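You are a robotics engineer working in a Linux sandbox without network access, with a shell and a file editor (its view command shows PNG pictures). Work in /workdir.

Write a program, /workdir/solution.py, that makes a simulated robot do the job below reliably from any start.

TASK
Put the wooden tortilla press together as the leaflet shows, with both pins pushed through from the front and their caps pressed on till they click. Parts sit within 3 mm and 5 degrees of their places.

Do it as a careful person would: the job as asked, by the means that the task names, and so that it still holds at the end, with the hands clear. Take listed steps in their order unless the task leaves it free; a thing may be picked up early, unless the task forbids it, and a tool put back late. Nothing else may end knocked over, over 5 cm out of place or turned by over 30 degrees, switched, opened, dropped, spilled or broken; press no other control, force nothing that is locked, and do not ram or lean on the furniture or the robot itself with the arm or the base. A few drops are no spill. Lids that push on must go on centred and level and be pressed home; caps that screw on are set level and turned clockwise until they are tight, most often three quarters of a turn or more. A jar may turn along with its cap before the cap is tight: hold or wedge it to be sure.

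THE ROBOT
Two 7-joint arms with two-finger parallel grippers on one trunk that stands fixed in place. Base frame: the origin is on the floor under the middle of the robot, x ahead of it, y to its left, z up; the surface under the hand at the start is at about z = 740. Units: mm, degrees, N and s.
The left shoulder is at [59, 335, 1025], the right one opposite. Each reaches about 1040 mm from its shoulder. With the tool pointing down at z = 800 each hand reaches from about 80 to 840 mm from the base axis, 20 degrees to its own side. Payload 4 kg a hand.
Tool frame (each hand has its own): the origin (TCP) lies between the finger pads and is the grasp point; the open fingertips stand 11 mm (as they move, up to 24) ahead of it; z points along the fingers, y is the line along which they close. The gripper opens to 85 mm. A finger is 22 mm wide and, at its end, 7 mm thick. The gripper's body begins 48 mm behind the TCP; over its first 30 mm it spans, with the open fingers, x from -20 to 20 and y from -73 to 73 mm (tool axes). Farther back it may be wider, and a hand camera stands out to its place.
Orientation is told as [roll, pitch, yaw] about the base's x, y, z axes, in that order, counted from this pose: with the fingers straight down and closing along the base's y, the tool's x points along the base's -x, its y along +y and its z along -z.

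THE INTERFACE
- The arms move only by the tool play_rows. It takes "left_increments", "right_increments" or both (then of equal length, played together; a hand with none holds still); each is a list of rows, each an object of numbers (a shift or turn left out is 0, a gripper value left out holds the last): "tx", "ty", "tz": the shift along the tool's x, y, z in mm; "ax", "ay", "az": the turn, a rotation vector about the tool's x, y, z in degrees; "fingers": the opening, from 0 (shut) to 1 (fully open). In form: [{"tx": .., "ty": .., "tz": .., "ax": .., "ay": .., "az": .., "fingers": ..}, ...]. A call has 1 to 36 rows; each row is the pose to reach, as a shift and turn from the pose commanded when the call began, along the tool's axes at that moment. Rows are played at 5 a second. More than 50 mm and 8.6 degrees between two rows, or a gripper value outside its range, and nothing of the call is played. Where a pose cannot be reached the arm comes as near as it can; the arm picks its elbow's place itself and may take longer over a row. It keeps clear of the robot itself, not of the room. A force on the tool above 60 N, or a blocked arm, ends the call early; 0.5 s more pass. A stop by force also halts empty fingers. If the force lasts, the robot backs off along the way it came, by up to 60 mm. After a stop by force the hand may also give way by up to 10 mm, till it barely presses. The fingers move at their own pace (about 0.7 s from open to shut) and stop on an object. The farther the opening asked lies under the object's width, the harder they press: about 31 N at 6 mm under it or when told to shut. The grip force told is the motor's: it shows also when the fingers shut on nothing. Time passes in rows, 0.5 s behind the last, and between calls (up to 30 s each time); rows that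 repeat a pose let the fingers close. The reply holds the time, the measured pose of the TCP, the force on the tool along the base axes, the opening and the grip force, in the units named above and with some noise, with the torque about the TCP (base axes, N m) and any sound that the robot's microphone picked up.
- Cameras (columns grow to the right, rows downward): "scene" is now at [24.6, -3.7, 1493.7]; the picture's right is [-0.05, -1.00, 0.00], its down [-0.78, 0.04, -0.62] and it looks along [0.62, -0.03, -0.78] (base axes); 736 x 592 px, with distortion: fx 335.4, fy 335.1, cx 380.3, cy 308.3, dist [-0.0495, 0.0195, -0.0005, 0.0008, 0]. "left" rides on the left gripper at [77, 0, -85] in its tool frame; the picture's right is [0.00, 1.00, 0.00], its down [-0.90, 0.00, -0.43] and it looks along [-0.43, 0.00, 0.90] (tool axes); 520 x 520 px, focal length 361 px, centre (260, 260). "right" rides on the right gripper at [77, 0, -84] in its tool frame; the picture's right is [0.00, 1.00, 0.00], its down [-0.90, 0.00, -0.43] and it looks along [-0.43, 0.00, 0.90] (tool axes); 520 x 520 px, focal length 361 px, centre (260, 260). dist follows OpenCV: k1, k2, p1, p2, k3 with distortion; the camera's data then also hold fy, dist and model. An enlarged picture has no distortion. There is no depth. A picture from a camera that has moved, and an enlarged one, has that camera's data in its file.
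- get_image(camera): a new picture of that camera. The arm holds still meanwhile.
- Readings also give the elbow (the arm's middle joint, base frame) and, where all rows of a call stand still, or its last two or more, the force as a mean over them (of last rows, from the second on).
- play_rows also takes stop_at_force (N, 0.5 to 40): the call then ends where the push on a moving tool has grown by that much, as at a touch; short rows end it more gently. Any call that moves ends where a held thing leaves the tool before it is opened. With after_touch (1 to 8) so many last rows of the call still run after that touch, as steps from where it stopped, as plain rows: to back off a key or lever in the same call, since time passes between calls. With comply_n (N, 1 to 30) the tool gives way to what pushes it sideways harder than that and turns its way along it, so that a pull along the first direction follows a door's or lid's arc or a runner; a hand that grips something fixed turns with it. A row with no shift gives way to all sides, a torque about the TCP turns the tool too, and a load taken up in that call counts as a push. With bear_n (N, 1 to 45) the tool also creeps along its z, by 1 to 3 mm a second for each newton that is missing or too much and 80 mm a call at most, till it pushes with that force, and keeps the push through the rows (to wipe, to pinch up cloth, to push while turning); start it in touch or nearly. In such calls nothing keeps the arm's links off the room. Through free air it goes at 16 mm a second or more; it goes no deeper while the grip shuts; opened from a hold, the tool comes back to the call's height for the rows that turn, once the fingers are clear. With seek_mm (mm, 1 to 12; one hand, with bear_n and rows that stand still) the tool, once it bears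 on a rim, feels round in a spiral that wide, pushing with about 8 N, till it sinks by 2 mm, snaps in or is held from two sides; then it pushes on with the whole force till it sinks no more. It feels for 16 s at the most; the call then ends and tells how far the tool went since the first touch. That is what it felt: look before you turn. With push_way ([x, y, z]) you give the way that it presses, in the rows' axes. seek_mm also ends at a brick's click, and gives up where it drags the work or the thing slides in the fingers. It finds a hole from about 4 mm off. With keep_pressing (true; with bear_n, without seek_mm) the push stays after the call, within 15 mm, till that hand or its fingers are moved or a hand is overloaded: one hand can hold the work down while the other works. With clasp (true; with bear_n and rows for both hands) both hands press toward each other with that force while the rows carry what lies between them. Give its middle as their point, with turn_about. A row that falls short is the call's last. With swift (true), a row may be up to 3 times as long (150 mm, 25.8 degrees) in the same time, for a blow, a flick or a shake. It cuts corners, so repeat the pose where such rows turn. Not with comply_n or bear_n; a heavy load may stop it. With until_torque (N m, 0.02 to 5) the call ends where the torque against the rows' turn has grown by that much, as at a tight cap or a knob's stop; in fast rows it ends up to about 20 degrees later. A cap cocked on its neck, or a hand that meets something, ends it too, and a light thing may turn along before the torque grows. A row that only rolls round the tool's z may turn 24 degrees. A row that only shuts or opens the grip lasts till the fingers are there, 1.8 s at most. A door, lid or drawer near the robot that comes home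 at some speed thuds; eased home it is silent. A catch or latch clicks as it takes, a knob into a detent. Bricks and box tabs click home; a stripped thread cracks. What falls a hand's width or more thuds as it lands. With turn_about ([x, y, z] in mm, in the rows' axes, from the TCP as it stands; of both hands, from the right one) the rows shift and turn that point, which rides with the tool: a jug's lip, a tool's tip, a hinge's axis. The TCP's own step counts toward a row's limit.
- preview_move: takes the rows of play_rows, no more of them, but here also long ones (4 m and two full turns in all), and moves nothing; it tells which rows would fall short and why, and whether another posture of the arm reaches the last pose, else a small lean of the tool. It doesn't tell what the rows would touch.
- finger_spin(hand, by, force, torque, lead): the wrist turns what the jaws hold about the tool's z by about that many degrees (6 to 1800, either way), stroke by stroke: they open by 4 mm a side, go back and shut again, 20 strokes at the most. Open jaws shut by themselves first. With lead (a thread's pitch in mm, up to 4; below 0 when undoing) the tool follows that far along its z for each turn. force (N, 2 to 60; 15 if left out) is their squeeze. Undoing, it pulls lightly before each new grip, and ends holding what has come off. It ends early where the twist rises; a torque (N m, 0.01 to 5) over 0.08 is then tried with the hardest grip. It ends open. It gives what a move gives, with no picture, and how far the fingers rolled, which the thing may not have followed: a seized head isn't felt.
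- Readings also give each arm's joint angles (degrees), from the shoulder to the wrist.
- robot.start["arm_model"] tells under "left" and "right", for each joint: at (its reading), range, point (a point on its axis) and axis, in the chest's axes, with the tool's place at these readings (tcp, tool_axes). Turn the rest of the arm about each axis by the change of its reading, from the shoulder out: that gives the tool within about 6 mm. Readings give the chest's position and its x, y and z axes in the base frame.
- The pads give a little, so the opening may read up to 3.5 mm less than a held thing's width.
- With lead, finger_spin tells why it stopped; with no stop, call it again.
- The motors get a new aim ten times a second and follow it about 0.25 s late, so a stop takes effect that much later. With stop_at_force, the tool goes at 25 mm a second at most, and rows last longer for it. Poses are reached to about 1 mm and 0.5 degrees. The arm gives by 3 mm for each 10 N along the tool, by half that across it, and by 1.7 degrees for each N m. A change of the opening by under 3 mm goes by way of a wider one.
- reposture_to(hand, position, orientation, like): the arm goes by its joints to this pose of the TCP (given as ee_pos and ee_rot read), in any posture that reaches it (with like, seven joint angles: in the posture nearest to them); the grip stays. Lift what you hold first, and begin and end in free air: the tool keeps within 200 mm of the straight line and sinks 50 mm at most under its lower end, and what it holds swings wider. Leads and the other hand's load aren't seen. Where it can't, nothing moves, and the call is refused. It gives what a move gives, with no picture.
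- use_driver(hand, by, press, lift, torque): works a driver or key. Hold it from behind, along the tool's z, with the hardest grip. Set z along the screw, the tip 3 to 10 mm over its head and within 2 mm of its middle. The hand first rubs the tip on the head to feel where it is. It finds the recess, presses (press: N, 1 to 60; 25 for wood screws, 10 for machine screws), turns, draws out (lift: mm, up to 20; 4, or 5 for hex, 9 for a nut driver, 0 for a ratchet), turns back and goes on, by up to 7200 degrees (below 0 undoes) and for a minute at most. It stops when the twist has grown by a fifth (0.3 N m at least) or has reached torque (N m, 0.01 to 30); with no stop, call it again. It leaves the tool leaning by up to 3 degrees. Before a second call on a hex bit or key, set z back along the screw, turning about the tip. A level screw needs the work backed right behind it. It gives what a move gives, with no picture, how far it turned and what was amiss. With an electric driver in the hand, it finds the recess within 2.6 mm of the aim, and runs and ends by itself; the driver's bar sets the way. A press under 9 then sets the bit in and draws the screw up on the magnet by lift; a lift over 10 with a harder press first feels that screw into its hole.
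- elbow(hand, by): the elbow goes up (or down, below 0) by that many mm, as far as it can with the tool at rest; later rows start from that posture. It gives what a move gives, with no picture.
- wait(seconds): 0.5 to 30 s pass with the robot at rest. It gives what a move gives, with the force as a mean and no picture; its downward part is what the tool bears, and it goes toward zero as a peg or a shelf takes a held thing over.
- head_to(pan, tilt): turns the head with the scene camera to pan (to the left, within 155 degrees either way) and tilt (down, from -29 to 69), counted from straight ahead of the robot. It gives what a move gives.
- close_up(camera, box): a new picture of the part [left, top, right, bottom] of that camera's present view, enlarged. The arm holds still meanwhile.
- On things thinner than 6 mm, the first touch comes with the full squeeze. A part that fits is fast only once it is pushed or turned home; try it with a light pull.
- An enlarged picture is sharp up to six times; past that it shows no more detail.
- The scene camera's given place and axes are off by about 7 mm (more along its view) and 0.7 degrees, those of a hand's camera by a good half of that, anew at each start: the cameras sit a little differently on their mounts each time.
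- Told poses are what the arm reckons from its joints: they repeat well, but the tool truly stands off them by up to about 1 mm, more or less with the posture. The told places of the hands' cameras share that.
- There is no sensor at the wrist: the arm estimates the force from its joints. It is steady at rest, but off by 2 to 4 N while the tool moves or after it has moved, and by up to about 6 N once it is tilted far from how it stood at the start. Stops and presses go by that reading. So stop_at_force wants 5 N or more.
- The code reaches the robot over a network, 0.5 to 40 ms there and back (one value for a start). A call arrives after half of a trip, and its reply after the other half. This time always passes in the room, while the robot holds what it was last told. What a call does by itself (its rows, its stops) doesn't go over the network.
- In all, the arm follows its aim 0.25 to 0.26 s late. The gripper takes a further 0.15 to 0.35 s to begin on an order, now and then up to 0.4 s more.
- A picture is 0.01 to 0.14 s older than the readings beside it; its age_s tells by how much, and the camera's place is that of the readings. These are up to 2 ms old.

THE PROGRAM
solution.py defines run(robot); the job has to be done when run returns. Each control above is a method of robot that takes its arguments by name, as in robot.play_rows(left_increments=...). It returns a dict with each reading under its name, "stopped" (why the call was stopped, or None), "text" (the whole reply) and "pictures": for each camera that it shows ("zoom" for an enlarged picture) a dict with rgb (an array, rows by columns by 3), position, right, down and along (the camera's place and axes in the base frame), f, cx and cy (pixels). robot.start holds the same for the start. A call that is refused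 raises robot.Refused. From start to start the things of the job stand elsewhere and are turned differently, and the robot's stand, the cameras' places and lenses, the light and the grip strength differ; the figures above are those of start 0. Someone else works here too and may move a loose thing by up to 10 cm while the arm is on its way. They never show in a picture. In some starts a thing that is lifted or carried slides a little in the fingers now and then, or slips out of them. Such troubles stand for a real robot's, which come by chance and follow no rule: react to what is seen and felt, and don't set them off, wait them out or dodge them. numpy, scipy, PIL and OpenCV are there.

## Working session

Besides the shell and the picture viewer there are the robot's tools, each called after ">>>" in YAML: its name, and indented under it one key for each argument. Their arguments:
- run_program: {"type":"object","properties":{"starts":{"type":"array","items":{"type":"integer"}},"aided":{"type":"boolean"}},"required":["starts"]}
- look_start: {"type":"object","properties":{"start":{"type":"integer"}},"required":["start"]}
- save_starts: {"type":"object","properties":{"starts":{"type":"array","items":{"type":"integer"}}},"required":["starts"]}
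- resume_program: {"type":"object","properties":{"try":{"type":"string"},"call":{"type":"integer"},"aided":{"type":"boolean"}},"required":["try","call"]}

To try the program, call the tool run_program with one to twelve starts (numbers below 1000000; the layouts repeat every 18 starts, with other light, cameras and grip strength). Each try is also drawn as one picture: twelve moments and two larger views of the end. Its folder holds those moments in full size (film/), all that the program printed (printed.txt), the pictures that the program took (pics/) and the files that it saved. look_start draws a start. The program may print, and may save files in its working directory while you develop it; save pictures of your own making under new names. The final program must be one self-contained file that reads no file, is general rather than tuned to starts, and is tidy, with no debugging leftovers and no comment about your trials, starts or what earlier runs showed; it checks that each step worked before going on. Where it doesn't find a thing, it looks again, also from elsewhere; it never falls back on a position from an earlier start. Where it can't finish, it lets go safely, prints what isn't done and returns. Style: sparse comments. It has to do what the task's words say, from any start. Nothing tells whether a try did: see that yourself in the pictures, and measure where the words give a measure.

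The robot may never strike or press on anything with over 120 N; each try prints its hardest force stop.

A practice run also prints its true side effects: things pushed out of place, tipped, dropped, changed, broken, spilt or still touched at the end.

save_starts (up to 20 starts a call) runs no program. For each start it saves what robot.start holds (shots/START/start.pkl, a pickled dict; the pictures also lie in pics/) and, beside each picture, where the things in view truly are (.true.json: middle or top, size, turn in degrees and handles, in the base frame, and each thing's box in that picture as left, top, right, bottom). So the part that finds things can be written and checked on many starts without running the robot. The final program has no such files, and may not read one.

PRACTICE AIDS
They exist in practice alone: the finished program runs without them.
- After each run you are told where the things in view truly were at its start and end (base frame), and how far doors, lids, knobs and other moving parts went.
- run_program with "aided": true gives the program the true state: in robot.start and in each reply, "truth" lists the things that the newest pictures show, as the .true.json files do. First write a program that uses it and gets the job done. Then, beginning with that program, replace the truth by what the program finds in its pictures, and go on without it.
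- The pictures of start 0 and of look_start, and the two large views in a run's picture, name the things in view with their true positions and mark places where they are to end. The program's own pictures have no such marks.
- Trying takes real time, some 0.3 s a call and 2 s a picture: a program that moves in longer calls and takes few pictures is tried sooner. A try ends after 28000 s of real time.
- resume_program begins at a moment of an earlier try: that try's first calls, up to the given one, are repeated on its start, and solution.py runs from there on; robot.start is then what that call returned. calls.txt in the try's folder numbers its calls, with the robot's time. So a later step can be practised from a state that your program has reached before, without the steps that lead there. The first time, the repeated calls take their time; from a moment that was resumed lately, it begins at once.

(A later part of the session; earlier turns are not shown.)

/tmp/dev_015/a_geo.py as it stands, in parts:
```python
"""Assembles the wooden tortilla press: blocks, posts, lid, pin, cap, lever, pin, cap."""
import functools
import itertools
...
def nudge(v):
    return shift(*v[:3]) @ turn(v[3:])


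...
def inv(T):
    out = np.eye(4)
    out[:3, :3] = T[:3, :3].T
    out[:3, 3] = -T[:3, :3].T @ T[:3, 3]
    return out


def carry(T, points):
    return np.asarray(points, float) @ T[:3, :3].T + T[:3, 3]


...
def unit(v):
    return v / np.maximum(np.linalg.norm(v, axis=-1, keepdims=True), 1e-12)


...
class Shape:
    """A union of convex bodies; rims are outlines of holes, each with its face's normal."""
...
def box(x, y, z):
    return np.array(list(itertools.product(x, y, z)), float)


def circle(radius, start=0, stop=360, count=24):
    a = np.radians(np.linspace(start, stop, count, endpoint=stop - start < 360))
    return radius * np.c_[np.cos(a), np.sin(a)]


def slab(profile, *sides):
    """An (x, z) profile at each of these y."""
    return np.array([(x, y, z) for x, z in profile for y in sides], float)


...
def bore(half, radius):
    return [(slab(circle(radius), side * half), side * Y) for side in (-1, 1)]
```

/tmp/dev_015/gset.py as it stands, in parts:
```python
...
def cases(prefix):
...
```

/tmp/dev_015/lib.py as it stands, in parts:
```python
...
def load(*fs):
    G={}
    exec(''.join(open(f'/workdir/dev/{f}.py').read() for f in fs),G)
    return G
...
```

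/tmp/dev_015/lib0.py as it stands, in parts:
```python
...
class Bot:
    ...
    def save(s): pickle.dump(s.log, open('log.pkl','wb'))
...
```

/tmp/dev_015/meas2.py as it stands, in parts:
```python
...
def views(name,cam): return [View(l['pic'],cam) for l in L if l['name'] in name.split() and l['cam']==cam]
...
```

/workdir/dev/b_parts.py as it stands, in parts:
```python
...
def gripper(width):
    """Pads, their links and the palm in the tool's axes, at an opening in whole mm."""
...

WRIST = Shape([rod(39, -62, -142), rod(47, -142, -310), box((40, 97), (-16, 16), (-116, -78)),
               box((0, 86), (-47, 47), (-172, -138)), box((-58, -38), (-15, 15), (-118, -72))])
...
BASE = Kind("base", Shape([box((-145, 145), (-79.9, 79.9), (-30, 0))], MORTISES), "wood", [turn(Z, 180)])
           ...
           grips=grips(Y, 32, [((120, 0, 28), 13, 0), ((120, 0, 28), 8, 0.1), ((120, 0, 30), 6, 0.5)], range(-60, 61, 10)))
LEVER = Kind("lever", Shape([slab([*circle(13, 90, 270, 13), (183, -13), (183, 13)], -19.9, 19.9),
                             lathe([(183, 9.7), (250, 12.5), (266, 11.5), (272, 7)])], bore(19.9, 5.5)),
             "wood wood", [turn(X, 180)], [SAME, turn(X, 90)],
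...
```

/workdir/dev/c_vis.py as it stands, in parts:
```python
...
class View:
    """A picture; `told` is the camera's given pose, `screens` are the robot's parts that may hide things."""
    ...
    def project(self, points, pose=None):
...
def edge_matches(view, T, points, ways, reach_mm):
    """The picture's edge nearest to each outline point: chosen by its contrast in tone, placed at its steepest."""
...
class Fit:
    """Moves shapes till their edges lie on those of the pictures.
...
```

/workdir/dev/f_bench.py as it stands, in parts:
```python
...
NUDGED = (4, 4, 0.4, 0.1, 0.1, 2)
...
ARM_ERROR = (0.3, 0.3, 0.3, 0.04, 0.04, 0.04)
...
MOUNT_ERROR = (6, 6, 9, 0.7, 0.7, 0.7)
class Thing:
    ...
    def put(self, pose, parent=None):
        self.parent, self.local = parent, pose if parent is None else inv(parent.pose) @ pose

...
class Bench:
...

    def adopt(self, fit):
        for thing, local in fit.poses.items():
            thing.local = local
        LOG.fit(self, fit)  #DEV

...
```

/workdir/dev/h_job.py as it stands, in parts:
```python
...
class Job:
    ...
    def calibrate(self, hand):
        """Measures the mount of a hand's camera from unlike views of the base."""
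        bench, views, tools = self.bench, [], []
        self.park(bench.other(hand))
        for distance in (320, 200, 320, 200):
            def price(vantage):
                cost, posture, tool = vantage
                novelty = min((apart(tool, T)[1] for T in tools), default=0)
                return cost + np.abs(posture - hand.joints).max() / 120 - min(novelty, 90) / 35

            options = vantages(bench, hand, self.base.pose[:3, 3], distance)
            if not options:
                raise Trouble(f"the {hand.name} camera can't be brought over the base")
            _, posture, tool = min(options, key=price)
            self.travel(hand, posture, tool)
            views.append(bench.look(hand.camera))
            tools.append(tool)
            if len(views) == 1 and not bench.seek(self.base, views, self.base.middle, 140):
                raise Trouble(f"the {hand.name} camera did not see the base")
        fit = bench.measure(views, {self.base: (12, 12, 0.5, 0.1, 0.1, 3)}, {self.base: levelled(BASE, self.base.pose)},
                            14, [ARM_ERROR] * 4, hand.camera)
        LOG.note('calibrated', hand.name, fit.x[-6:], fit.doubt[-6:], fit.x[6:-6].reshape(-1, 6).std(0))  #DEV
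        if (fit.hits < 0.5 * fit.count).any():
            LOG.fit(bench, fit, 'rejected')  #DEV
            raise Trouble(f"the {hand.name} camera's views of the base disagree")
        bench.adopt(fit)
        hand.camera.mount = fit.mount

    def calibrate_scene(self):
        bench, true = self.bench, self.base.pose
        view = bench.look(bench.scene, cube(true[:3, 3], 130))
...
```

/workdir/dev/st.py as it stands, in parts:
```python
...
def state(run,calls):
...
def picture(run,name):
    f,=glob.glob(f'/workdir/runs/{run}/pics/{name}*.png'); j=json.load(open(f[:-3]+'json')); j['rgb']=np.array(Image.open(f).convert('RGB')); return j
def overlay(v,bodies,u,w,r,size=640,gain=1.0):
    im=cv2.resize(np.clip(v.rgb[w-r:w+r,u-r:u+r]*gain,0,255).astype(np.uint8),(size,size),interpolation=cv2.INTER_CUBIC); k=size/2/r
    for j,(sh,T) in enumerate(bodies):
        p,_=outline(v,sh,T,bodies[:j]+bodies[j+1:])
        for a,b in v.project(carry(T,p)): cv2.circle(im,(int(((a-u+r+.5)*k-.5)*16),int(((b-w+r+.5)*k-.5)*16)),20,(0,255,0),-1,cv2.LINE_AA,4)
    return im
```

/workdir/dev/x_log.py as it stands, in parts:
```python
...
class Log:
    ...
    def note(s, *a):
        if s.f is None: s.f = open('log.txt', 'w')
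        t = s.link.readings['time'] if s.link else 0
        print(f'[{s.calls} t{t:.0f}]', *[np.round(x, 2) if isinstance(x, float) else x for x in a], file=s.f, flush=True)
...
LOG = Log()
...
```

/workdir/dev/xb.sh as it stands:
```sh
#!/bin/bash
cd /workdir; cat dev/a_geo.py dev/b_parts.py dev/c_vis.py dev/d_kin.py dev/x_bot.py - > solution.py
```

```bash
cd /workdir/dev; export PYTHONPATH=$PYTHONPATH:.; (timeout 570 python3 t_fall.py "range(0,40)" > /tmp/f0.txt 2>&1 &) ; timeout 570 python3 t_fall.py "range(40,80)" > /tmp/f1.txt 2>&1; sleep 3; cat /tmp/f0.txt /tmp/f1.txt
```

```text
0 L15 lid on table at [ 613. -376.  766.] up [0. 0. 1.] gap 40 base: r0.4/10>10  (0s)
1 L8 front lever post on table at [442. 346. 749.] up [0. 1. 0.] gap 40 base: l6.1/15>75  (0s)
2 L15 front lever post on table at [379. 407. 749.] up [0. 1. 0.] gap 40 base: l5.9/45>45 r0.4/15>15  (2s)
3 L14 front hinge block on table at [562. 121. 765.] up [0. 0. 1.] gap 29 base: l1.0/15>15  (0s)
4 L13 lever cap on pin rest at [ 436. -342.  760.] up [-1.  0.  0.] gap 16 pin rest: r8.2/45>45 l2.1/0>45  (21s)
5 L12 lever on table at [665. 337. 753.] up [0. 0. 1.] gap 40 base: l4.5/15>15  (0s)
6 L8 front lever post on table at [683. 500. 749.] up [ 0. -1.  0.] gap 40 base: l5.8/15>75  (0s)
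7 L17 lid on table at [ 619. -350.  766.] up [0. 0. 1.] gap 38 base: r0.3/10>10  (0s)
8 L12 back hinge block on table at [413.  77. 749.] up [ 0. -1.  0.] gap 40 base: l6.8/45>45 r1.1/15>15  (2s)
9 L7 lever pin on pin rest at [ 442. -374.  759.] up [0. 0. 1.] gap 16 pin rest: r1.1/11>21  (6s)
10 L13 lever cap on pin rest at [ 491. -337.  760.] up [-1.  0.  0.] gap 16 pin rest: r8.2/45>45 l2.1/0>45  (20s)
11 L2 front hinge block on table at [434. 351. 755.] up [1. 0. 0.] gap 40 base: l2.4/30>60  (0s)
12 L11 front lever post on table at [643. 313. 749.] up [ 0. -1.  0.] gap 40 base: l8.3/15>75  (0s)
13 L16 lever pin on pin rest at [ 402. -236.  807.] up [1. 0. 0.] gap 16 pin rest: NONE (3s)
14 L2 lever on table at [619. 500. 760.] up [ 0. -1.  0.] gap 40 base: NONE (0s)
15 L16 hinge pin on pin rest at [ 370. -218.  759.] up [ 0.  0. -1.] gap 13 pin: r3.0/19>21  (4s)
16 L9 front lever post on table at [575. 316. 792.] up [0. 0. 1.] gap 40 base: r3.9/30>30  (0s)
17 L13 lever on table at [437. 101. 753.] up [ 0.  0. -1.] gap 18 lid: l0.9/15>15  (0s)
18 L16 front hinge block on table at [404. 496. 749.] up [ 0. -1.  0.] gap 40 base: l6.3/45>45 l0.6/0>0  (2s)
19 L10 front hinge block on table at [495. 287. 749.] up [ 0. -1.  0.] gap 37 lever post: l11.2/0>0 l6.7/45>45 l0.5/0>0  (11s)
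20 L16 front lever post on table at [286. 146. 792.] up [0. 0. 1.] gap 40 base: l0.6/15>15  (0s)
21 L5 hinge cap on table at [ 606. -480.  750.] up [1. 0. 0.] gap 9 pin rest: r4.5/45>45  (4s)
22 L13 front hinge block on table at [656. 321. 765.] up [0. 0. 1.] gap 40 base: l0.4/0>0  (0s)
23 L0 hinge pin on pin rest at [ 426. -231.  759.] up [0. 1. 0.] gap 16 pin rest: l3.6/19>15  (5s)
24 L6 back hinge block on table at [497. 322. 755.] up [1. 0. 0.] gap 38 hinge block: l4.6/45>45  (0s)
25 L9 back lever post on table at [586. 247. 792.] up [0. 0. 1.] gap 21 lever post: r2.5/45>45  (0s)
26 L15 back lever post on table at [583. 369. 749.] up [ 0. -1.  0.] gap 40 base: l6.7/15>75 l0.6/15>15  (2s)
27 L0 hinge pin on pin rest at [ 475. -226.  807.] up [1. 0. 0.] gap 1 pin: NONE (3s)
28 L11 lever on table at [660. 205. 753.] up [ 0.  0. -1.] gap 40 base: l1.4/15>15  (0s)
29 L16 back hinge block on table at [442. 417. 755.] up [-1.  0.  0.] gap 40 base: l2.3/45>45  (0s)
30 L1 front lever post on table at [452. 216. 792.] up [0. 0. 1.] gap 30 lever: l0.5/15>15  (0s)
31 L9 lever pin on pin rest at [ 580. -281.  807.] up [1. 0. 0.] gap 16 pin rest: NONE (3s)
32 L15 back lever post on table at [308. 379. 749.] up [ 0. -1.  0.] gap 40 base: l8.0/15>15 r2.8/30>60  (4s)
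33 L15 back lever post on table at [297. 337. 749.] up [ 0. -1.  0.] gap 39 lever: l3.4/45>45  (0s)
34 L1 back hinge block on table at [422.  57. 749.] up [0. 1. 0.] gap 40 base: r9.2/30>60 l0.8/0>0  (3s)
35 L1 back hinge block on base at [728. 117. 785.] up [-1.  0.  0.] gap 16 base: l7.2/15>15 r2.9/30>60  (9s)
36 L6 back lever post on table at [656. 459. 749.] up [ 0. -1.  0.] gap 40 base: l6.8/0>0 l2.6/30>60  (3s)
37 L2 hinge pin on pin rest at [ 499. -138.  759.] up [0. 0. 1.] gap 16 pin rest: r4.1/19>21  (9s)
38 L4 back lever post on table at [552.  69. 749.] up [0. 1. 0.] gap 15 base: l3.1/30>60  (0s)
39 L17 front lever post on table at [457. 278. 749.] up [0. 1. 0.] gap 40 base: l3.2/30>60  (0s)
40 L10 hinge cap on table at [ 332. -391.  751.] up [0. 1. 0.] gap 3 pin rest: r3.0/15>0  (2s)
41 L11 lever cap on table at [ 750. -229.  750.] up [1. 0. 0.] gap 22 base: r9.0/60>30 l2.3/0>45  (15s)
42 L1 hinge cap on pin rest at [ 427. -351.  760.] up [-1.  0.  0.] gap 16 pin rest: r10.6/45>45 r4.1/0>15  (33s)
43 L9 hinge pin on lid at [682. -54. 803.] up [ 0.  0. -1.] gap 12 lid: NONE (2s)
44 L12 front hinge block on table at [473. 202. 765.] up [0. 0. 1.] gap 40 base: r2.2/30>30  (0s)
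45 L16 lid on table at [ 588. -281.  766.] up [0. 0. 1.] gap 40 base: r0.3/10>10  (0s)
46 L9 lever pin on table at [ 559. -223.  749.] up [ 0. -1.  0.] gap 15 base: r1.0/11>15  (4s)
47 L1 hinge cap on pin rest at [ 414. -383.  760.] up [-1.  0.  0.] gap 16 pin rest: r10.6/45>45 r4.1/0>15  (32s)
48 L2 front hinge block on table at [422. 593. 755.] up [1. 0. 0.] gap 40 base: l3.1/30>60  (0s)
49 L0 front hinge block on table at [609. 365. 755.] up [-1.  0.  0.] gap 40 base: l7.5/15>15 r3.2/45>45  (12s)
50 L14 lever on table at [519. 256. 753.] up [0. 0. 1.] gap 40 base: l2.7/0>0  (1s)
51 L6 lever cap on table at [ 501. -414.  750.] up [-1.  0.  0.] gap 8 pin rest: r8.0/45>45 r1.8/0>15  (52s)
52 L17 lid on table at [ 611. -362.  766.] up [0. 0. 1.] gap 12 pin rest: r0.3/10>10  (0s)
53 L13 back hinge block on table at [ 382. -119.  749.] up [ 0. -1.  0.] gap 40 base: r7.5/30>60 l0.7/15>15  (5s)
54 L5 front lever post on table at [669. 396. 792.] up [0. 0. 1.] gap 40 base: l0.7/0>0  (0s)
55 L17 lever on table at [419. 111. 753.] up [ 0.  0. -1.] gap 40 base: r2.7/15>15  (1s)
56 L6 hinge cap on table at [ 701. -101.  750.] up [1. 0. 0.] gap 40 base: r9.4/60>30 r3.4/0>15  (27s)
57 L1 hinge pin on pin rest at [ 471. -272.  807.] up [1. 0. 0.] gap 16 pin rest: NONE (3s)
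58 L9 back hinge block on table at [787. 343. 749.] up [0. 1. 0.] gap 40 base: l12.4/15>15 r7.7/45>45 r2.0/30>30  (14s)
59 L14 lid on table at [ 800. -361.  766.] up [0. 0. 1.] gap 40 base: r3.2/10>10  (0s)
60 L3 back hinge block on table at [434. 328. 749.] up [0. 1. 0.] gap 31 lever post: l10.8/0>0 l6.5/45>45 l0.6/0>0  (8s)
61 L7 front hinge block on table at [548.  97. 749.] up [0. 1. 0.] gap 11 lever post: NONE (0s)
62 L8 lid on table at [ 694. -349.  766.] up [0. 0. 1.] gap 31 pin rest: r1.8/10>10  (0s)
63 L8 front lever post on table at [426. 394. 792.] up [0. 0. 1.] gap 40 base: l1.4/30>30  (0s)
64 L9 lever cap on table at [ 622. -413.  750.] up [1. 0. 0.] gap 1 pin rest: NONE (15s)
65 L3 back hinge block on table at [755. 412. 755.] up [-1.  0.  0.] gap 40 base: l6.3/15>15 r2.7/45>45  (11s)
66 L16 lever pin on pin rest at [ 340. -211.  807.] up [1. 0. 0.] gap 16 pin rest: NONE (3s)
67 L14 front hinge block on table at [550. 607. 765.] up [0. 0. 1.] gap 40 base: l1.0/15>15  (0s)
68 L8 back lever post on table at [710. 377. 749.] up [ 0. -1.  0.] gap 40 base: l7.2/15>15 r2.8/45>45  (3s)
69 L0 lid on base at [558.  69. 796.] up [0. 0. 1.] gap 12 lever post: l0.6/10>10  (0s)
70 L11 front hinge block on table at [749. 430. 749.] up [0. 1. 0.] gap 40 base: l11.2/0>0 l6.5/45>45 l0.7/0>0  (10s)
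71 L17 front lever post on table at [507.  72. 755.] up [-1.  0.  0.] gap 11 lever: l5.7/45>45  (0s)
72 L17 lever on table at [450. 142. 753.] up [ 0.  0. -1.] gap 40 base: r3.4/15>15  (1s)
73 L14 back lever post on table at [587. 498. 749.] up [0. 1. 0.] gap 40 base: l2.8/30>60  (0s)
74 L3 lever pin on table at [ 383. -199.  797.] up [1. 0. 0.] gap 6 base: NONE (4s)
75 L11 back lever post on base at [707. -37. 779.] up [ 0. -1.  0.] gap 16 base: r3.6/45>45  (0s)
76 L10 lever on table at [294. 341. 760.] up [0. 1. 0.] gap 40 base: NONE (0s)
77 L1 lever on table at [463. 408. 753.] up [0. 0. 1.] gap 40 base: l1.0/15>15  (0s)
78 L13 front hinge block on table at [375. -45. 749.] up [0. 1. 0.] gap 40 base: r7.4/30>60 l0.7/15>15  (3s)
79 L1 lever pin on pin rest at [ 529. -233.  807.] up [1. 0. 0.] gap 16 pin rest: NONE (2s)
```

```bash
cd /workdir/dev; export PYTHONPATH=$PYTHONPATH:.; cat /tmp/v2.py; grep -h -m12 -E "calibrated|fit" /workdir/runs/015_start14/log.txt | cut -c1-220; ls /workdir/runs/015_start14/pics | head -30 | tr '\n' ' '; cat lib.py
```

```text
from gset import *
C=pickle.load(open('/tmp/w/cases.pkl','rb')); LOG.pics=False; LOG.note=lambda *a:None
z=[]
for a in sys.argv[1:]:
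    run,pic=a.split(':')
    c,g=next((c,g) for c in C for g in c['g'] if c['run']==run and g['pics'][0]==pic)
    job,b,h,t,seat=setup(c); vs=views_of(c,g,b,h); v=vs[0]; v.pose=v.told@h.camera.mount
    w=t.kind.grips[0].width; tip=fingertip(w)
    pads=Shape([box((-11,11),(s*w/2,s*(w/2+7)),(tip-38,tip)) for s in (-1,1)])
    v.screens=[]
    z.append(overlay(v,[(t.kind.shape,t.pose),(pads,h.pose)],260,320,100,760,1.7))
save(z,2)
[6 t9] fit  ['scene2', 'scene3', 'scene4'] q 0.93 [0.99 0.92 0.93] base at [584.5  -7.  758.6] yaw 4.6 dx [-5.7  2.9  3.6  0.   0.5  0.4] sd [1.3 0.2 1.7 0.4 0.2 0.1] sh 0.93/550 ERR [-0.5 -1.   3.6] tyaw 4.0 tilt 0
[6 t9] fit  ['scene1'] q 0.70 [0.7] leaflet at [885.6  89.3 873.3] yaw 1.9 dx [11.8  7.3  0.8  0.2 -0.1  1.9] sd [3.8 1.6 3.2 0.8 0.8 1.1] sh 0.70/234
[9 t17] fit  ['left5'] q 0.88 [0.88] base at [590.9 -10.8 751. ] yaw 3.6 dx [-0.2 -3.9 -4.  -0.3 -0.2  3.6] sd [0.4 0.4 0.5 0.3 0.4 0.3] sh 0.88/266 ERR [ 5.9 -4.8 -4. ] tyaw 4.0 tilt 0
[15 t32] calibrated left [-4.57  2.77 -6.27  0.38  0.01 -0.58] [0.92 0.82 0.5  0.14 0.18 0.32] [0.07 0.01 0.04 0.   0.01 0.  ]
[15 t32] fit  ['left5', 'left6', 'left7', 'left8'] q 0.96 [0.89 0.99 0.99 1.  ] base at [586.3  -5.9 754.9] yaw 4.2 dx [-4.5  4.9 -0.1 -0.  -0.   0.6] sd [0.3 0.2 0.5 0.1 0.1 0.4] sh 0.96/907 ERR [ 1.3  0.1 -0.1] tyaw 4.
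[20 t41] fit  ['right9'] q 1.00 [1.] base at [588.5  -7.3 743.2] yaw 3.6 dx [  2.2   5.2 -11.8   0.    0.1  -0.5] sd [0.3 0.3 0.6 0.4 0.2 0.1] sh 1.00/251 ERR [  3.5  -1.3 -11.8] tyaw 4.0 tilt 0
[26 t55] calibrated right [  4.56   3.41 -10.06  -0.18  -0.01  -0.27] [1.07 0.78 0.55 0.13 0.19 0.28] [0.05 0.06 0.07 0.01 0.01 0.  ]
[26 t55] fit  ['right9', 'right10', 'right11', 'right12'] q 0.99 [0.99 1.   0.96 1.  ] base at [585.1  -6.3 754.9] yaw 3.8 dx [-3.4  1.1 -0.1 -0.  -0.   0.2] sd [0.3 0.3 0.5 0.1 0.1 0.3] sh 0.99/929 ERR [ 0.1 -0.3 -0.1] 
[29 t61] fit  ['scene13'] q 0.93 [0.93] base at [585.6  -6.9 757. ] yaw 4.5 dx [ 0.4 -0.6  2.   0.1  0.3  0.4] sd [1.2 0.2 1.6 0.4 0.2 0.1] sh 0.93/292 ERR [ 0.6 -0.9  2. ] tyaw 4.0 tilt 0
[29 t61] calibrated scene [-10.04   6.57   2.67   0.36   0.6    0.38] [3.96 2.92 1.85 0.18 0.24 0.2 ] 0.92
[33 t61] fit  ['scene15', 'scene16', 'scene17'] q 0.89 [0.   0.88 0.9 ] lid at [ 795.4 -324.8  766.3] yaw 152.2 dx [-0.3  0.7  0.   0.   0.  -3.2] sd [1.  0.5 0.9 0.2 0.2 0.2] sh 0.89/453 ERR [ 0.4 -0.8  0.3] tyaw 152.0 
[33 t61] fit  ['scene15', 'scene16', 'scene17'] q 0.92 [0.   0.92 0.93] pin rest at [ 454.3 -248.8  744.9] yaw -13.7 dx [-3.2  0.  -0.1 -0.  -0.  -0.5] sd [0.6 0.4 0.9 0.2 0.2 0.2] sh 0.92/279
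000_left.json 000_left.png 000_right.json 000_right.png 000_scene.json 000_scene.png 004_scene.json 004_scene.png 005_zoom.json 005_zoom.png 006_zoom.json 006_zoom.png 007_zoom.json 007_zoom.png 011_left.json 011_left.png 014_left.json 014_left.png 017_left.json 017_left.png 019_left.json 019_left.png 026_right.json 026_right.png 028_right.json 028_right.png 031_right.json 031_right.png 034_right.json 034_right.png import sys,glob,json,pickle,time; sys.path.insert(0,'/workdir/dev')
from tools import *
def load(*fs):
    G={}
    exec(''.join(open(f'/workdir/dev/{f}.py').read() for f in fs),G)
    return G
np.set_printoptions(precision=2,suppress=True,linewidth=200)
def true_pose(G,t):
    shift,turn,Z=G['shift'],G['turn'],G['Z']
    n=t['name'].split()[-1]; M=shift(*t['centre'])@turn(Z,t['yaw'])
    return n,{'base':M@shift(0,0,15),'block':M@shift(0,0,9.4),'post':M@shift(0,0,36.4),'lid':M@shift(-100,0,-14),
      'lever':M@turn(Z,180)@shift(-129.5,0,0),'pin':M@turn(Z,90)@shift(-35,0,0),'cap':M@turn(Z,90)@shift(-10.5,0,0),
      'rest':M@turn(Z,90)@shift(0,0,-10),'leaflet':M@turn(Z,90)@shift(0,0,-133)}[n]
def survey_log(s): return pickle.load(open(glob.glob(f'/workdir/runs/01[01]_start{s}/log.pkl')[0],'rb'))
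def truths(G,s):
    out={}
    for e in survey_log(s):
        for t in e['truth']: out[(t['name'],tuple(t['centre']))]=true_pose(G,t)
    return list(out.values())
```

```bash
cd /workdir/dev; export PYTHONPATH=$PYTHONPATH:.; cat > /tmp/v3.py <<'E'
from gset import *
LOG.pics=False; LOG.note=lambda *a:None
z=[]
for run in ('015_start14','015_start3'):
    c=min(int(f[:-2]) for f in os.listdir(f'/workdir/runs/{run}/state')); job,b=state(run,c); h=b.hands[0]
    f=sorted(glob.glob(f'/workdir/runs/{run}/pics/*_left.png'))[2].split('/')[-1][:3]
    v=View(picture(run,f+'_left'),h.camera); tool=v.told@inv(h.camera.seat)
    pads=Shape([box((-11,11),(s*42.5,s*49.5),(-26,12)) for s in (-1,1)])
    z.append(overlay(v,[(pads,tool)],260,260,260,760,1.5)); z.append(overlay(v,[(pads,tool)],100,340,80,760,1.7))
save(z,2)
E
python3 /tmp/v3.py
```

```text
(no output)
```

View /tmp/a.png

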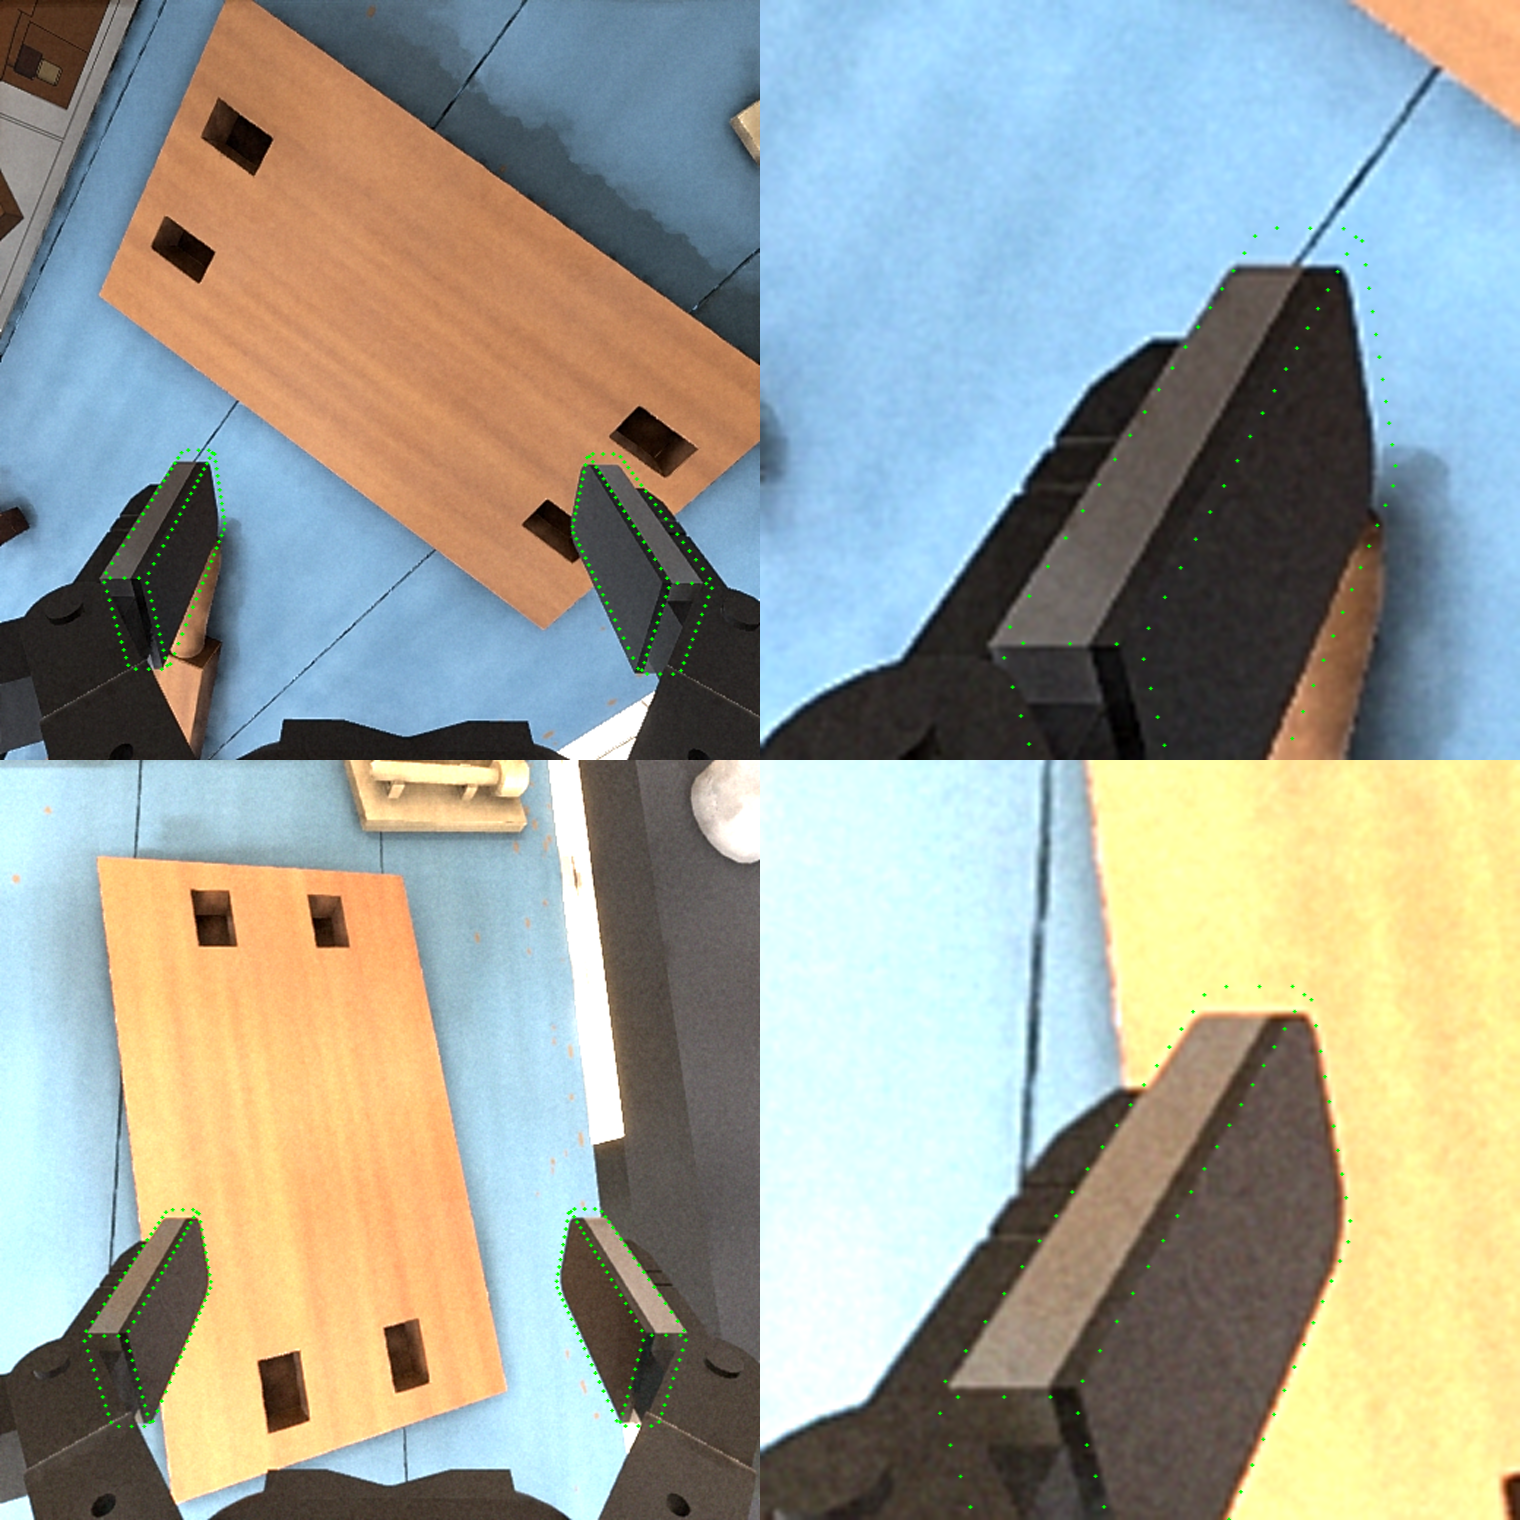

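```bash
cd /workdir/dev; export PYTHONPATH=$PYTHONPATH:.; cat > /tmp/v4.py <<'E'
from gset import *
LOG.pics=False; LOG.note=lambda *a:None
from scipy.optimize import least_squares
def seg_fit(v,tool,p):
    # p: y0,y1,z0,z1 per side ; x=11
    out=[]
    for s in (-1,1):
        q=p.copy()
        for reach in (1.0,0.7,0.5,0.4):
            y0,y1,z0,z1=q
            segs=[((11,s*y0,z0+2),(11,s*y0,z1-2),0,Y*s),((11,s*y1,z0+2),(11,s*y1,z1-2),1,Y*s),((11,s*(y0+1),z0),(11,s*(y1-1),z0),2,Z),((11,s*(y0+1),z1),(11,s*(y1-1),z1),3,Z)]
            for a,b_,k,d in segs:
                pts=np.linspace(a,b_,12); ways=np.tile(unit(np.subtract(b_,a)),(12,1))
                f,n,w,sc=edge_matches(v,tool,pts,ways,reach*(1.6 if k>1 else 1))
                p0=v.project(carry(tool,pts)); p1=v.project(carry(tool,pts+0.1*d))
                q[k]+=np.median(((f-p0)*n).sum(1)/(((p1-p0)*n).sum(1)*10))
        out.append(q)
    return out
R=[]
for d in sorted(glob.glob('/workdir/runs/01[45]_start*')):
    run=d.split('/')[-1]
    c=min(int(f[:-2]) for f in os.listdir(f'{d}/state')); job,b=state(run,c)
    for h in b.hands:
        r=[]
        for f in sorted(glob.glob(f'{d}/pics/*_{h.name}.png'))[1:4]:
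            v=View(picture(run,f.split('/')[-1][:-4]),h.camera); tool=v.told@inv(h.camera.seat)
            r.append(np.hstack(seg_fit(v,tool,np.array([44.2,49.4,-26,9.8]))))
        R.append(np.median(r,0)); print(run,h.name[0],R[-1],np.ptp(r,axis=0).max().round(2))
R=np.array(R); print(np.median(R,0),R.std(0))
E
python3 /tmp/v4.py | tail -22
```

```text
015_start10 r [ 43.16  48.28 -26.8    7.37  44.81  49.96 -26.61   7.67] 3.47
015_start12 l [ 44.6   49.78 -25.59   8.64  44.11  49.26 -25.79   8.19] 0.37
015_start12 r [ 44.    49.17 -26.51   7.36  44.17  49.3  -26.85   7.01] 0.56
015_start13 l [ 44.46  49.64 -24.99   9.02  43.85  48.98 -25.4    8.43] 0.35
015_start13 r [ 44.55  49.71 -26.06   8.46  43.58  48.77 -26.01   8.57] 1.03
015_start14 l [ 44.95  49.98 -26.16  10.74  44.64  51.36 -26.01   7.64] 4.08
015_start14 r [ 43.8   50.51 -26.22   7.75  43.47  48.64 -26.41   7.78] 1.58
015_start15 l [ 43.97  49.08 -26.81   9.24  44.1   49.29 -26.43   7.54] 2.62
015_start15 r [ 44.42  49.56 -26.37   7.7   43.7   48.82 -26.46   7.62] 3.37
015_start16 l [ 43.96  49.01 -26.35   7.58  44.2   49.25 -26.38   7.49] 1.74
015_start16 r [ 44.8   49.91 -26.13   8.08  43.23  48.31 -26.36   7.79] 0.37
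015_start17 l [ 43.65  48.73 -26.42   7.83  44.65  49.8  -26.11   7.56] 3.79
015_start17 r [ 44.07  49.17 -26.42   7.56  44.03  49.14 -26.38   7.64] 0.53
015_start3 l [ 44.1   49.25 -25.39   8.69  44.56  49.71 -25.48   8.5 ] 1.29
015_start3 r [ 43.6   50.2  -25.14   9.26  43.66  48.84 -24.99   9.56] 1.56
015_start5 l [ 44.76  49.94 -25.27   9.32  44.41  49.66 -24.94   9.92] 0.72
015_start5 r [ 43.58  48.69 -26.94   7.37  45.03  50.2  -26.41   7.44] 4.69
015_start8 l [ 43.81  48.95 -26.45   8.03  44.88  50.02 -26.44   7.61] 3.69
015_start8 r [ 43.62  48.71 -27.77  11.85  44.74  49.83 -27.7   10.41] 3.18
015_start9 l [ 45.05  50.21 -24.85   9.81  44.8   49.92 -25.16   9.48] 0.27
015_start9 r [ 43.99  49.05 -25.99   8.05  44.44  49.59 -25.49   8.64] 0.34
[ 44.09  49.26 -25.95   8.42  44.35  49.46 -26.01   8.26] [0.5  0.54 0.68 1.1  0.47 0.55 0.7  0.87]
```

```bash
cd /workdir/dev; export PYTHONPATH=$PYTHONPATH:.; python3 - <<'E'
import re
def sub(f,a,b,n=1):
    s=open(f).read(); assert s.count(a)>=1,(f,a); open(f,'w').write(s.replace(a,b,n))
sub('a_geo.py','import functools','import copy\nimport functools')
sub('b_parts.py','WRIST = Shape(','''OPEN_PADS = Shape([box((10.95, 11), (side * 44.2, side * 49.35), (-26, 8.05)) for side in (-1, 1)])
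WRIST = Shape(''')
sub('b_parts.py','''slab([*circle(13, 90, 270, 13), (183, -13), (183, 13)], -19.9, 19.9)''','''slab([*circle(12.9, 90, 270, 13), (183, -12.9), (183, 12.9)], -19.8, 19.8)''')
sub('b_parts.py','bore(19.9, 5.5)','bore(19.8, 5.5)')
sub('f_bench.py','''    def adopt(self, fit):''','''    def trim_mount(self, camera, views):
        """Refines a hand camera's mount on its views of the base and, for the near range, on its open fingers."""
        near = copy.copy(views[-1])
        near.screens = []

        def layout(x):
            error, place, *jitters = map(nudge, x.reshape(-1, 6))
            far = [(view.told @ camera.mount @ error @ jitter, [(BASE.shape, self.base.pose @ place)])
                   for view, jitter in zip(views, jitters)]
            return far + [(near.told @ camera.mount @ error, [(OPEN_PADS, near.told @ inv(camera.seat))])]

        fit = Fit([*views, near], layout, np.hstack([MOUNT_ERROR, NUDGED, *[ARM_ERROR] * len(views)]), [], 2.5)
        LOG.note('trim', fit.x[:12], fit.doubt[:6], fit.hits[:, 0] / fit.count[:, 0])  #DEV
        if fit.hits[-1, 0] > 0.6 * fit.count[-1, 0]:
            camera.mount = camera.mount @ nudge(fit.x[:6])
            self.base.put(self.base.pose @ nudge(fit.x[6:12]))

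    def adopt(self, fit):''')
sub('h_job.py','''        hand.camera.mount = fit.mount

''','''        hand.camera.mount = fit.mount
        bench.trim_mount(hand.camera, views)

''')
E
cat > t_trim.py <<'E'
from gset import *
LOG.pics=False; LOG.note=lambda *a:print('   ',*a)
M={}
for d in sorted(glob.glob('/workdir/runs/01[45]_start*')):
    run=d.split('/')[-1]
    c=min(int(f[:-2]) for f in os.listdir(f'{d}/state')); job,b=state(run,c); b.link.readings=dict(b.link.readings)
    for h in b.hands:
        vs=[]
        for f in sorted(glob.glob(f'{d}/pics/*_{h.name}.png'))[1:5]:
            v=View(picture(run,f.split('/')[-1][:-4]),h.camera); tool=v.told@inv(h.camera.seat); v.screens=[(gripper(85),tool)]; vs.append(v)
        print(run,h.name[0],end=''); b.trim_mount(h.camera,vs); M[run,h.name]=h.camera.mount
pickle.dump(M,open('/tmp/w/mounts.pkl','wb'))
E
python3 t_trim.py | sed -E 's/  +/ /g' | awk 'NR%2'
```

```text
014_start1 l trim [ 0.29 0.75 -0.72 0.13 -0.05 0.02 -0.19 0.18 -0.13 -0.01 -0. 0.35] [0.44 0.31 0.36 0.07 0.1 0.24] [0.99 1. 0.99 0.94 0.98]
014_start10 l trim [-0.04 0.25 -0.64 0.07 -0. 0.12 -0.19 0.37 -0.13 0.01 0.01 0.21] [0.52 0.29 0.33 0.07 0.13 0.27] [0.98 0.91 0.99 1. 0.99]
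014_start11 l trim [-0.19 0.35 0.02 0.07 0.02 0.1 0.63 0.41 -0.14 -0. 0.01 0.08] [0.41 0.24 0.31 0.06 0.1 0.22] [0.98 0.97 0.99 1. 0.98]
014_start13 l trim [-0.11 1.42 -0.89 0.21 0.02 -0.06 -0.31 0.4 -0.15 0.01 -0.02 -0.28] [0.52 0.31 0.36 0.07 0.12 0.28] [0.87 0.97 0.98 1. 0.99]
014_start2 l trim [-0.04 -0.48 -0.66 -0.09 0.02 -0.02 0.41 0.57 -0.28 0. -0.02 0.14] [0.48 0.28 0.36 0.07 0.12 0.25] [0.95 1. 0.97 0.96 0.98]
014_start3 l trim [ 0.18 0.08 -0.54 0.01 -0.04 0.11 -0.44 0.41 -0.08 -0. -0.02 -0.28] [0.47 0.28 0.38 0.07 0.11 0.26] [0.92 0.98 0.98 1. 0.98]
014_start4 l trim [-0.11 0.3 -0.15 0.05 0.03 -0.04 -0.4 -0.85 -0.18 -0.02 0. 0.24] [0.41 0.23 0.3 0.06 0.11 0.21] [0.99 0.99 1. 0.95 0.99]
014_start5 l trim [ 0.34 0.51 -0.43 0.1 -0.07 -0.01 -0.07 -0.39 -0.15 -0.02 -0.01 -0.08] [0.43 0.28 0.35 0.07 0.11 0.23] [0.98 0.99 0.9 0.91 0.99]
014_start6 l trim [-0.44 -0.06 -0.43 -0.01 0.05 0.1 0.31 0.73 -0.03 0.01 -0. 0.15] [0.43 0.26 0.32 0.06 0.1 0.23] [0.97 1. 0.98 0.99 0.99]
014_start7 l trim [ 0.06 0.1 -0.2 0.01 -0.01 -0.03 -0.47 0.73 -0.09 0.01 -0.02 -0.01] [0.48 0.36 0.46 0.07 0.12 0.27] [0.74 0.93 1. 1. 0.81]
014_start8 l trim [-0.67 0.57 -0.12 0.09 0.1 0.13 -1.76 -0.53 -0.21 0.01 0.01 -0.12] [0.43 0.32 0.4 0.07 0.11 0.25] [0.99 1. 0.99 1. 0.88]
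014_start9 l trim [ 0.11 1.86 -0.29 0.3 -0. -0.22 0.83 -0.09 -0.14 -0.01 -0. 0.05] [0.49 0.32 0.39 0.07 0.11 0.28] [1. 0.91 0.97 1. 0.98]
015_start0 l trim [-0.01 0.43 -0.31 0.08 -0. -0.02 0.17 0.67 -0.14 0. -0. -0.13] [0.46 0.26 0.31 0.07 0.11 0.24] [0.91 0.99 0.99 0.99 0.98]
015_start10 l trim [-0.03 0.43 -0.68 0.1 -0. 0.14 -0.32 0.42 -0.13 0.01 0.03 -0.06] [0.51 0.28 0.32 0.07 0.13 0.26] [0.97 0.9 0.97 0.99 0.99]
015_start12 l trim [ 0.42 0.4 -0.27 0.06 -0.06 0.05 -1.17 -0.26 -0.14 -0.03 0.01 -0.01] [0.45 0.28 0.35 0.07 0.1 0.25] [0.94 1. 0.99 1. 0.99]
015_start13 l trim [ 0.3 0.44 -0.82 0.07 -0.05 -0.08 -0.86 0.3 0.08 -0. -0.01 -0.19] [0.48 0.27 0.33 0.07 0.11 0.26] [0.86 1. 0.98 0.96 0.99]
015_start14 l trim [ 1.03 -0.25 -0.55 -0.04 -0.14 -0.22 -1.16 -0.39 -0.05 0.01 0.01 0.52] [0.53 0.34 0.38 0.07 0.13 0.28] [0.91 1. 1. 0.99 0.96]
015_start15 l trim [-0.23 0.02 -0.54 0.01 0.05 -0.02 -0.08 1. -0.04 0.02 0.01 0.36] [0.43 0.35 0.43 0.08 0.1 0.24] [0.96 0.97 0.93 0.97 0.86]
015_start16 l trim [-0.14 -0.13 -0.39 -0.02 0.02 0.01 -1.15 0.41 -0.24 0.01 -0.02 0.14] [0.42 0.32 0.4 0.07 0.1 0.24] [0.8 1. 0.99 0.96 0.98]
015_start17 l trim [-0.52 0.17 -0.46 0.03 0.08 0.16 -0.12 -1.09 -0.03 -0.01 0.01 0.08] [0.52 0.34 0.43 0.07 0.12 0.3 ] [1. 0.98 0.96 0.95 0.91]
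015_start3 l trim [-0.17 0.56 -0.54 0.09 0.03 0.09 -0.57 0.4 -0.12 -0. -0.02 -0.46] [0.49 0.29 0.39 0.07 0.12 0.26] [0.9 0.99 0.96 1. 0.99]
015_start5 l trim [ 0.13 1.1 -0.65 0.21 -0.01 -0.06 -0.08 -0.27 -0.17 -0.01 -0.01 0.13] [0.45 0.27 0.34 0.07 0.11 0.24] [0.98 0.98 0.89 0.86 0.98]
015_start8 l trim [-0.58 0.34 -0.2 0.06 0.09 0.07 -1.89 -0.56 -0.19 0.01 0.01 -0.06] [0.43 0.32 0.41 0.07 0.11 0.25] [0.98 1. 1. 1. 0.89]
015_start9 l trim [-0.02 1.5 -0.27 0.24 0.02 -0.12 0.46 -0.03 -0.13 -0.02 -0. -0.34] [0.48 0.35 0.44 0.07 0.11 0.27] [1. 0.94 0.99 1. 0.98]
```

```bash
cd /workdir/dev; cat t_edge.py t_slide.py; cat /tmp/an2.py; python3 - <<'E'
import pickle,numpy as np
C=pickle.load(open('/tmp/w/cases.pkl','rb')); print(len(C),sum(len(c['g']) for c in C))
E
```

```text
from gset import *
C=pickle.load(open('/tmp/w/cases.pkl','rb')); LOG.pics=False; LOG.note=lambda *a:None
from collections import defaultdict
R=defaultdict(list)
for c in C[int(sys.argv[1])::int(sys.argv[2])]:
    job,b,h,t,seat=setup(c); h.hold=t.local
    for g in [g for g in c['g'] if not g['verify']][:2]:
        t.local=h.hold; vs=views_of(c,g,b,h)
        if np.linalg.norm(t.middle-g['true'])>3: continue
        for lin in (False,True):
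            G['LINEAR']=lin
            f=b.measure(vs,{b.base:NUDGED,t:HELD},None,5,PRESS_ERRORS)
            err=carry(h.pose@f.poses[t],t.kind.shape.middle)-g['true']
            R['share',t.kind.name,lin].append([*(f.hits[:,1]/np.maximum(f.count[:,1],1)),*(f.hits[:,0]/np.maximum(f.count[:,0],1)),np.linalg.norm(err)])
            for m in f.match(1.2):
                if m[1]>1: continue
                sh,T=f.layout(f.x)[m[0]][1][m[1]]; v=vs[m[0]]; P=m[2]; miss=f.misses(f.x,[m])
                # sensitivity of the miss to growing the shape along each own axis
                mid=sh.middle*(1,1,1); A=[]
                if m[1]==0: mort=(np.abs(P[:,1])<50)&(np.abs(P[:,0])<135); cen=np.where(mort[:,None],np.sign(P)*(MORTISE_X,MORTISE_Y,0),mid)
                else: mort=np.zeros(len(P),bool); cen=mid
                for ax in range(3):
                    d=np.zeros_like(P); d[:,ax]=np.sign((P-cen)[:,ax])*0.1
                    A.append(((v.project(carry(T,P+d))-v.project(carry(T,P)))*m[4]).sum(1)/m[6]*10)
                A=np.array(A).T
                for name,sel in (((t.kind.name if m[1] else 'base'),~mort),('mortise',mort)):
                    for ax in range(3):
                        ok=sel&(np.abs(A[:,ax])>0.7)&(m[5]>0.8)&(np.abs(miss)<1.1)&(np.abs(A).sum(1)-np.abs(A[:,ax])<0.8)
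                        R['grow',name,'xyz'[ax],'hs'[m[0]],lin]+=list(-miss[ok]/A[ok,ax])
pickle.dump(dict(R),open(f'/tmp/w/edge{sys.argv[1]}.pkl','wb'))
from gset import *
C=pickle.load(open('/tmp/w/cases.pkl','rb')); LOG.pics=False; LOG.note=lambda *a:None
rng=np.random.default_rng(int(sys.argv[1])); out=[]
def feats(b,h,t,f,vs,hold,true):
    L=f.poses[t]; F=dict(step=step_between(hold@inv(hold),L@inv(hold)),x=f.x[:6].copy())
    F['move']=np.linalg.norm(carry(L,t.kind.shape.corners)-carry(hold,t.kind.shape.corners),axis=1).max()
    F['err']=np.linalg.norm(carry(L,t.kind.key).mean(0)-carry(true,t.kind.key).mean(0))
    F['errc']=np.linalg.norm(carry(L,t.kind.shape.corners)-carry(true,t.kind.shape.corners),axis=1).max()
    pts=[np.zeros((0,5))]*2
    for m in f.match(1.2):
        miss=f.misses(f.x,[m]); S=[]
        for k,sc in ((0,1),(2,1),(4,57.3/t.kind.shape.radius)):
            e=np.zeros(len(f.x)); e[k]=0.01*sc; S.append((f.misses(f.x+e,[m])-miss)*100)
        pts[m[0]]=np.c_[miss,m[5],m[6],np.hypot(S[0],S[1]),np.abs(S[2])]
    F['pts']=pts; F['agree']=[b.agreement(v,t,h.pose@L) for v in vs]
    return F
for ci,c in list(enumerate(C))[int(sys.argv[1])::2]:
    job,b,h,t,seat=setup(c); nominal=t.local
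    for gi,g in enumerate([g for g in c['g'] if not g['verify']][:2]):
        if len(g['pics'])!=2: continue
        t.local=nominal; vs=views_of(c,g,b,h)
        b.base.local=b.measure(vs,{b.base:NUDGED},None,5,PRESS_ERRORS).poses[b.base]
        d=(g['true']-t.middle)@h.pose[:3,:3]; real=np.linalg.norm(d)>3
        true=shift(*d*real)@nominal
        down=unit(h.pose[2,:3]*(-1,0,-1))
        for scen in (0,1) if not real else (2,):
            s,w=0,0
            if scen==1:
                s=rng.uniform(2,20 if t.kind in (BLOCK,POST,LID) else 10); w=rng.normal(0,8 if t.kind in (PIN,LID,LEVER) else 3)
                if rng.random()<.3 and t.kind in (PIN,LID,LEVER): s*=.2
            hold=inv(shift(*(s*down))@about((0,0,12),turn(Y,w)))@nominal
            fs=[b.measure(vs,{t:HELD},{t:hold},5,PRESS_ERRORS)]
            swings=(0,7,-7,15,-15) 
            fs+=[b.measure(vs,{t:SLID},{t:shift(*(sl*down))@about((0,0,12),turn(Y,sw))@hold},5,PRESS_ERRORS) for sl in (0,5,10,15,20) for sw in swings]
            out.append(dict(ci=ci,gi=gi,run=c['run'],pics=g['pics'],kind=t.kind.name,scen=scen,s=s,w=w,d=d,F=[feats(b,h,t,f,vs,hold,true) for f in fs]))
    pickle.dump(out,open(f'/tmp/w/slide{sys.argv[1]}.pkl','wb'))
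print('done')
import sys; sys.path.insert(0,'/tmp')
from an import *
for r in D:
    if r['scen']==1: continue
    sc=[support(F,miss=.6) for F in r['F']]; i=int(np.argmax(np.array(sc)-6*(np.arange(len(sc))>0))); F=r['F'][i]; F0=r['F'][0]
    if F['err']>2.5 or r['scen']==2: print(r['run'][2:],r['pics'][0],r['kind'][-5:],r['scen'],r['d'].round(0),'err %.1f firm %.1f'%(F['err'],F0['err']),F['step'][[0,2,4]].round(1),'sup %.0f vs %.0f'%(sc[i],sc[0]),'h %.0f/%.0f'%(support(F,miss=.6,sw=0),support(F0,miss=.6,sw=0)),'sh %.2f %.2f'%(share(F),share(F0)),'ag',np.round([a[0] for a in F['agree']],2),np.round([a[0] for a in F0['agree']],2))
201 812
```

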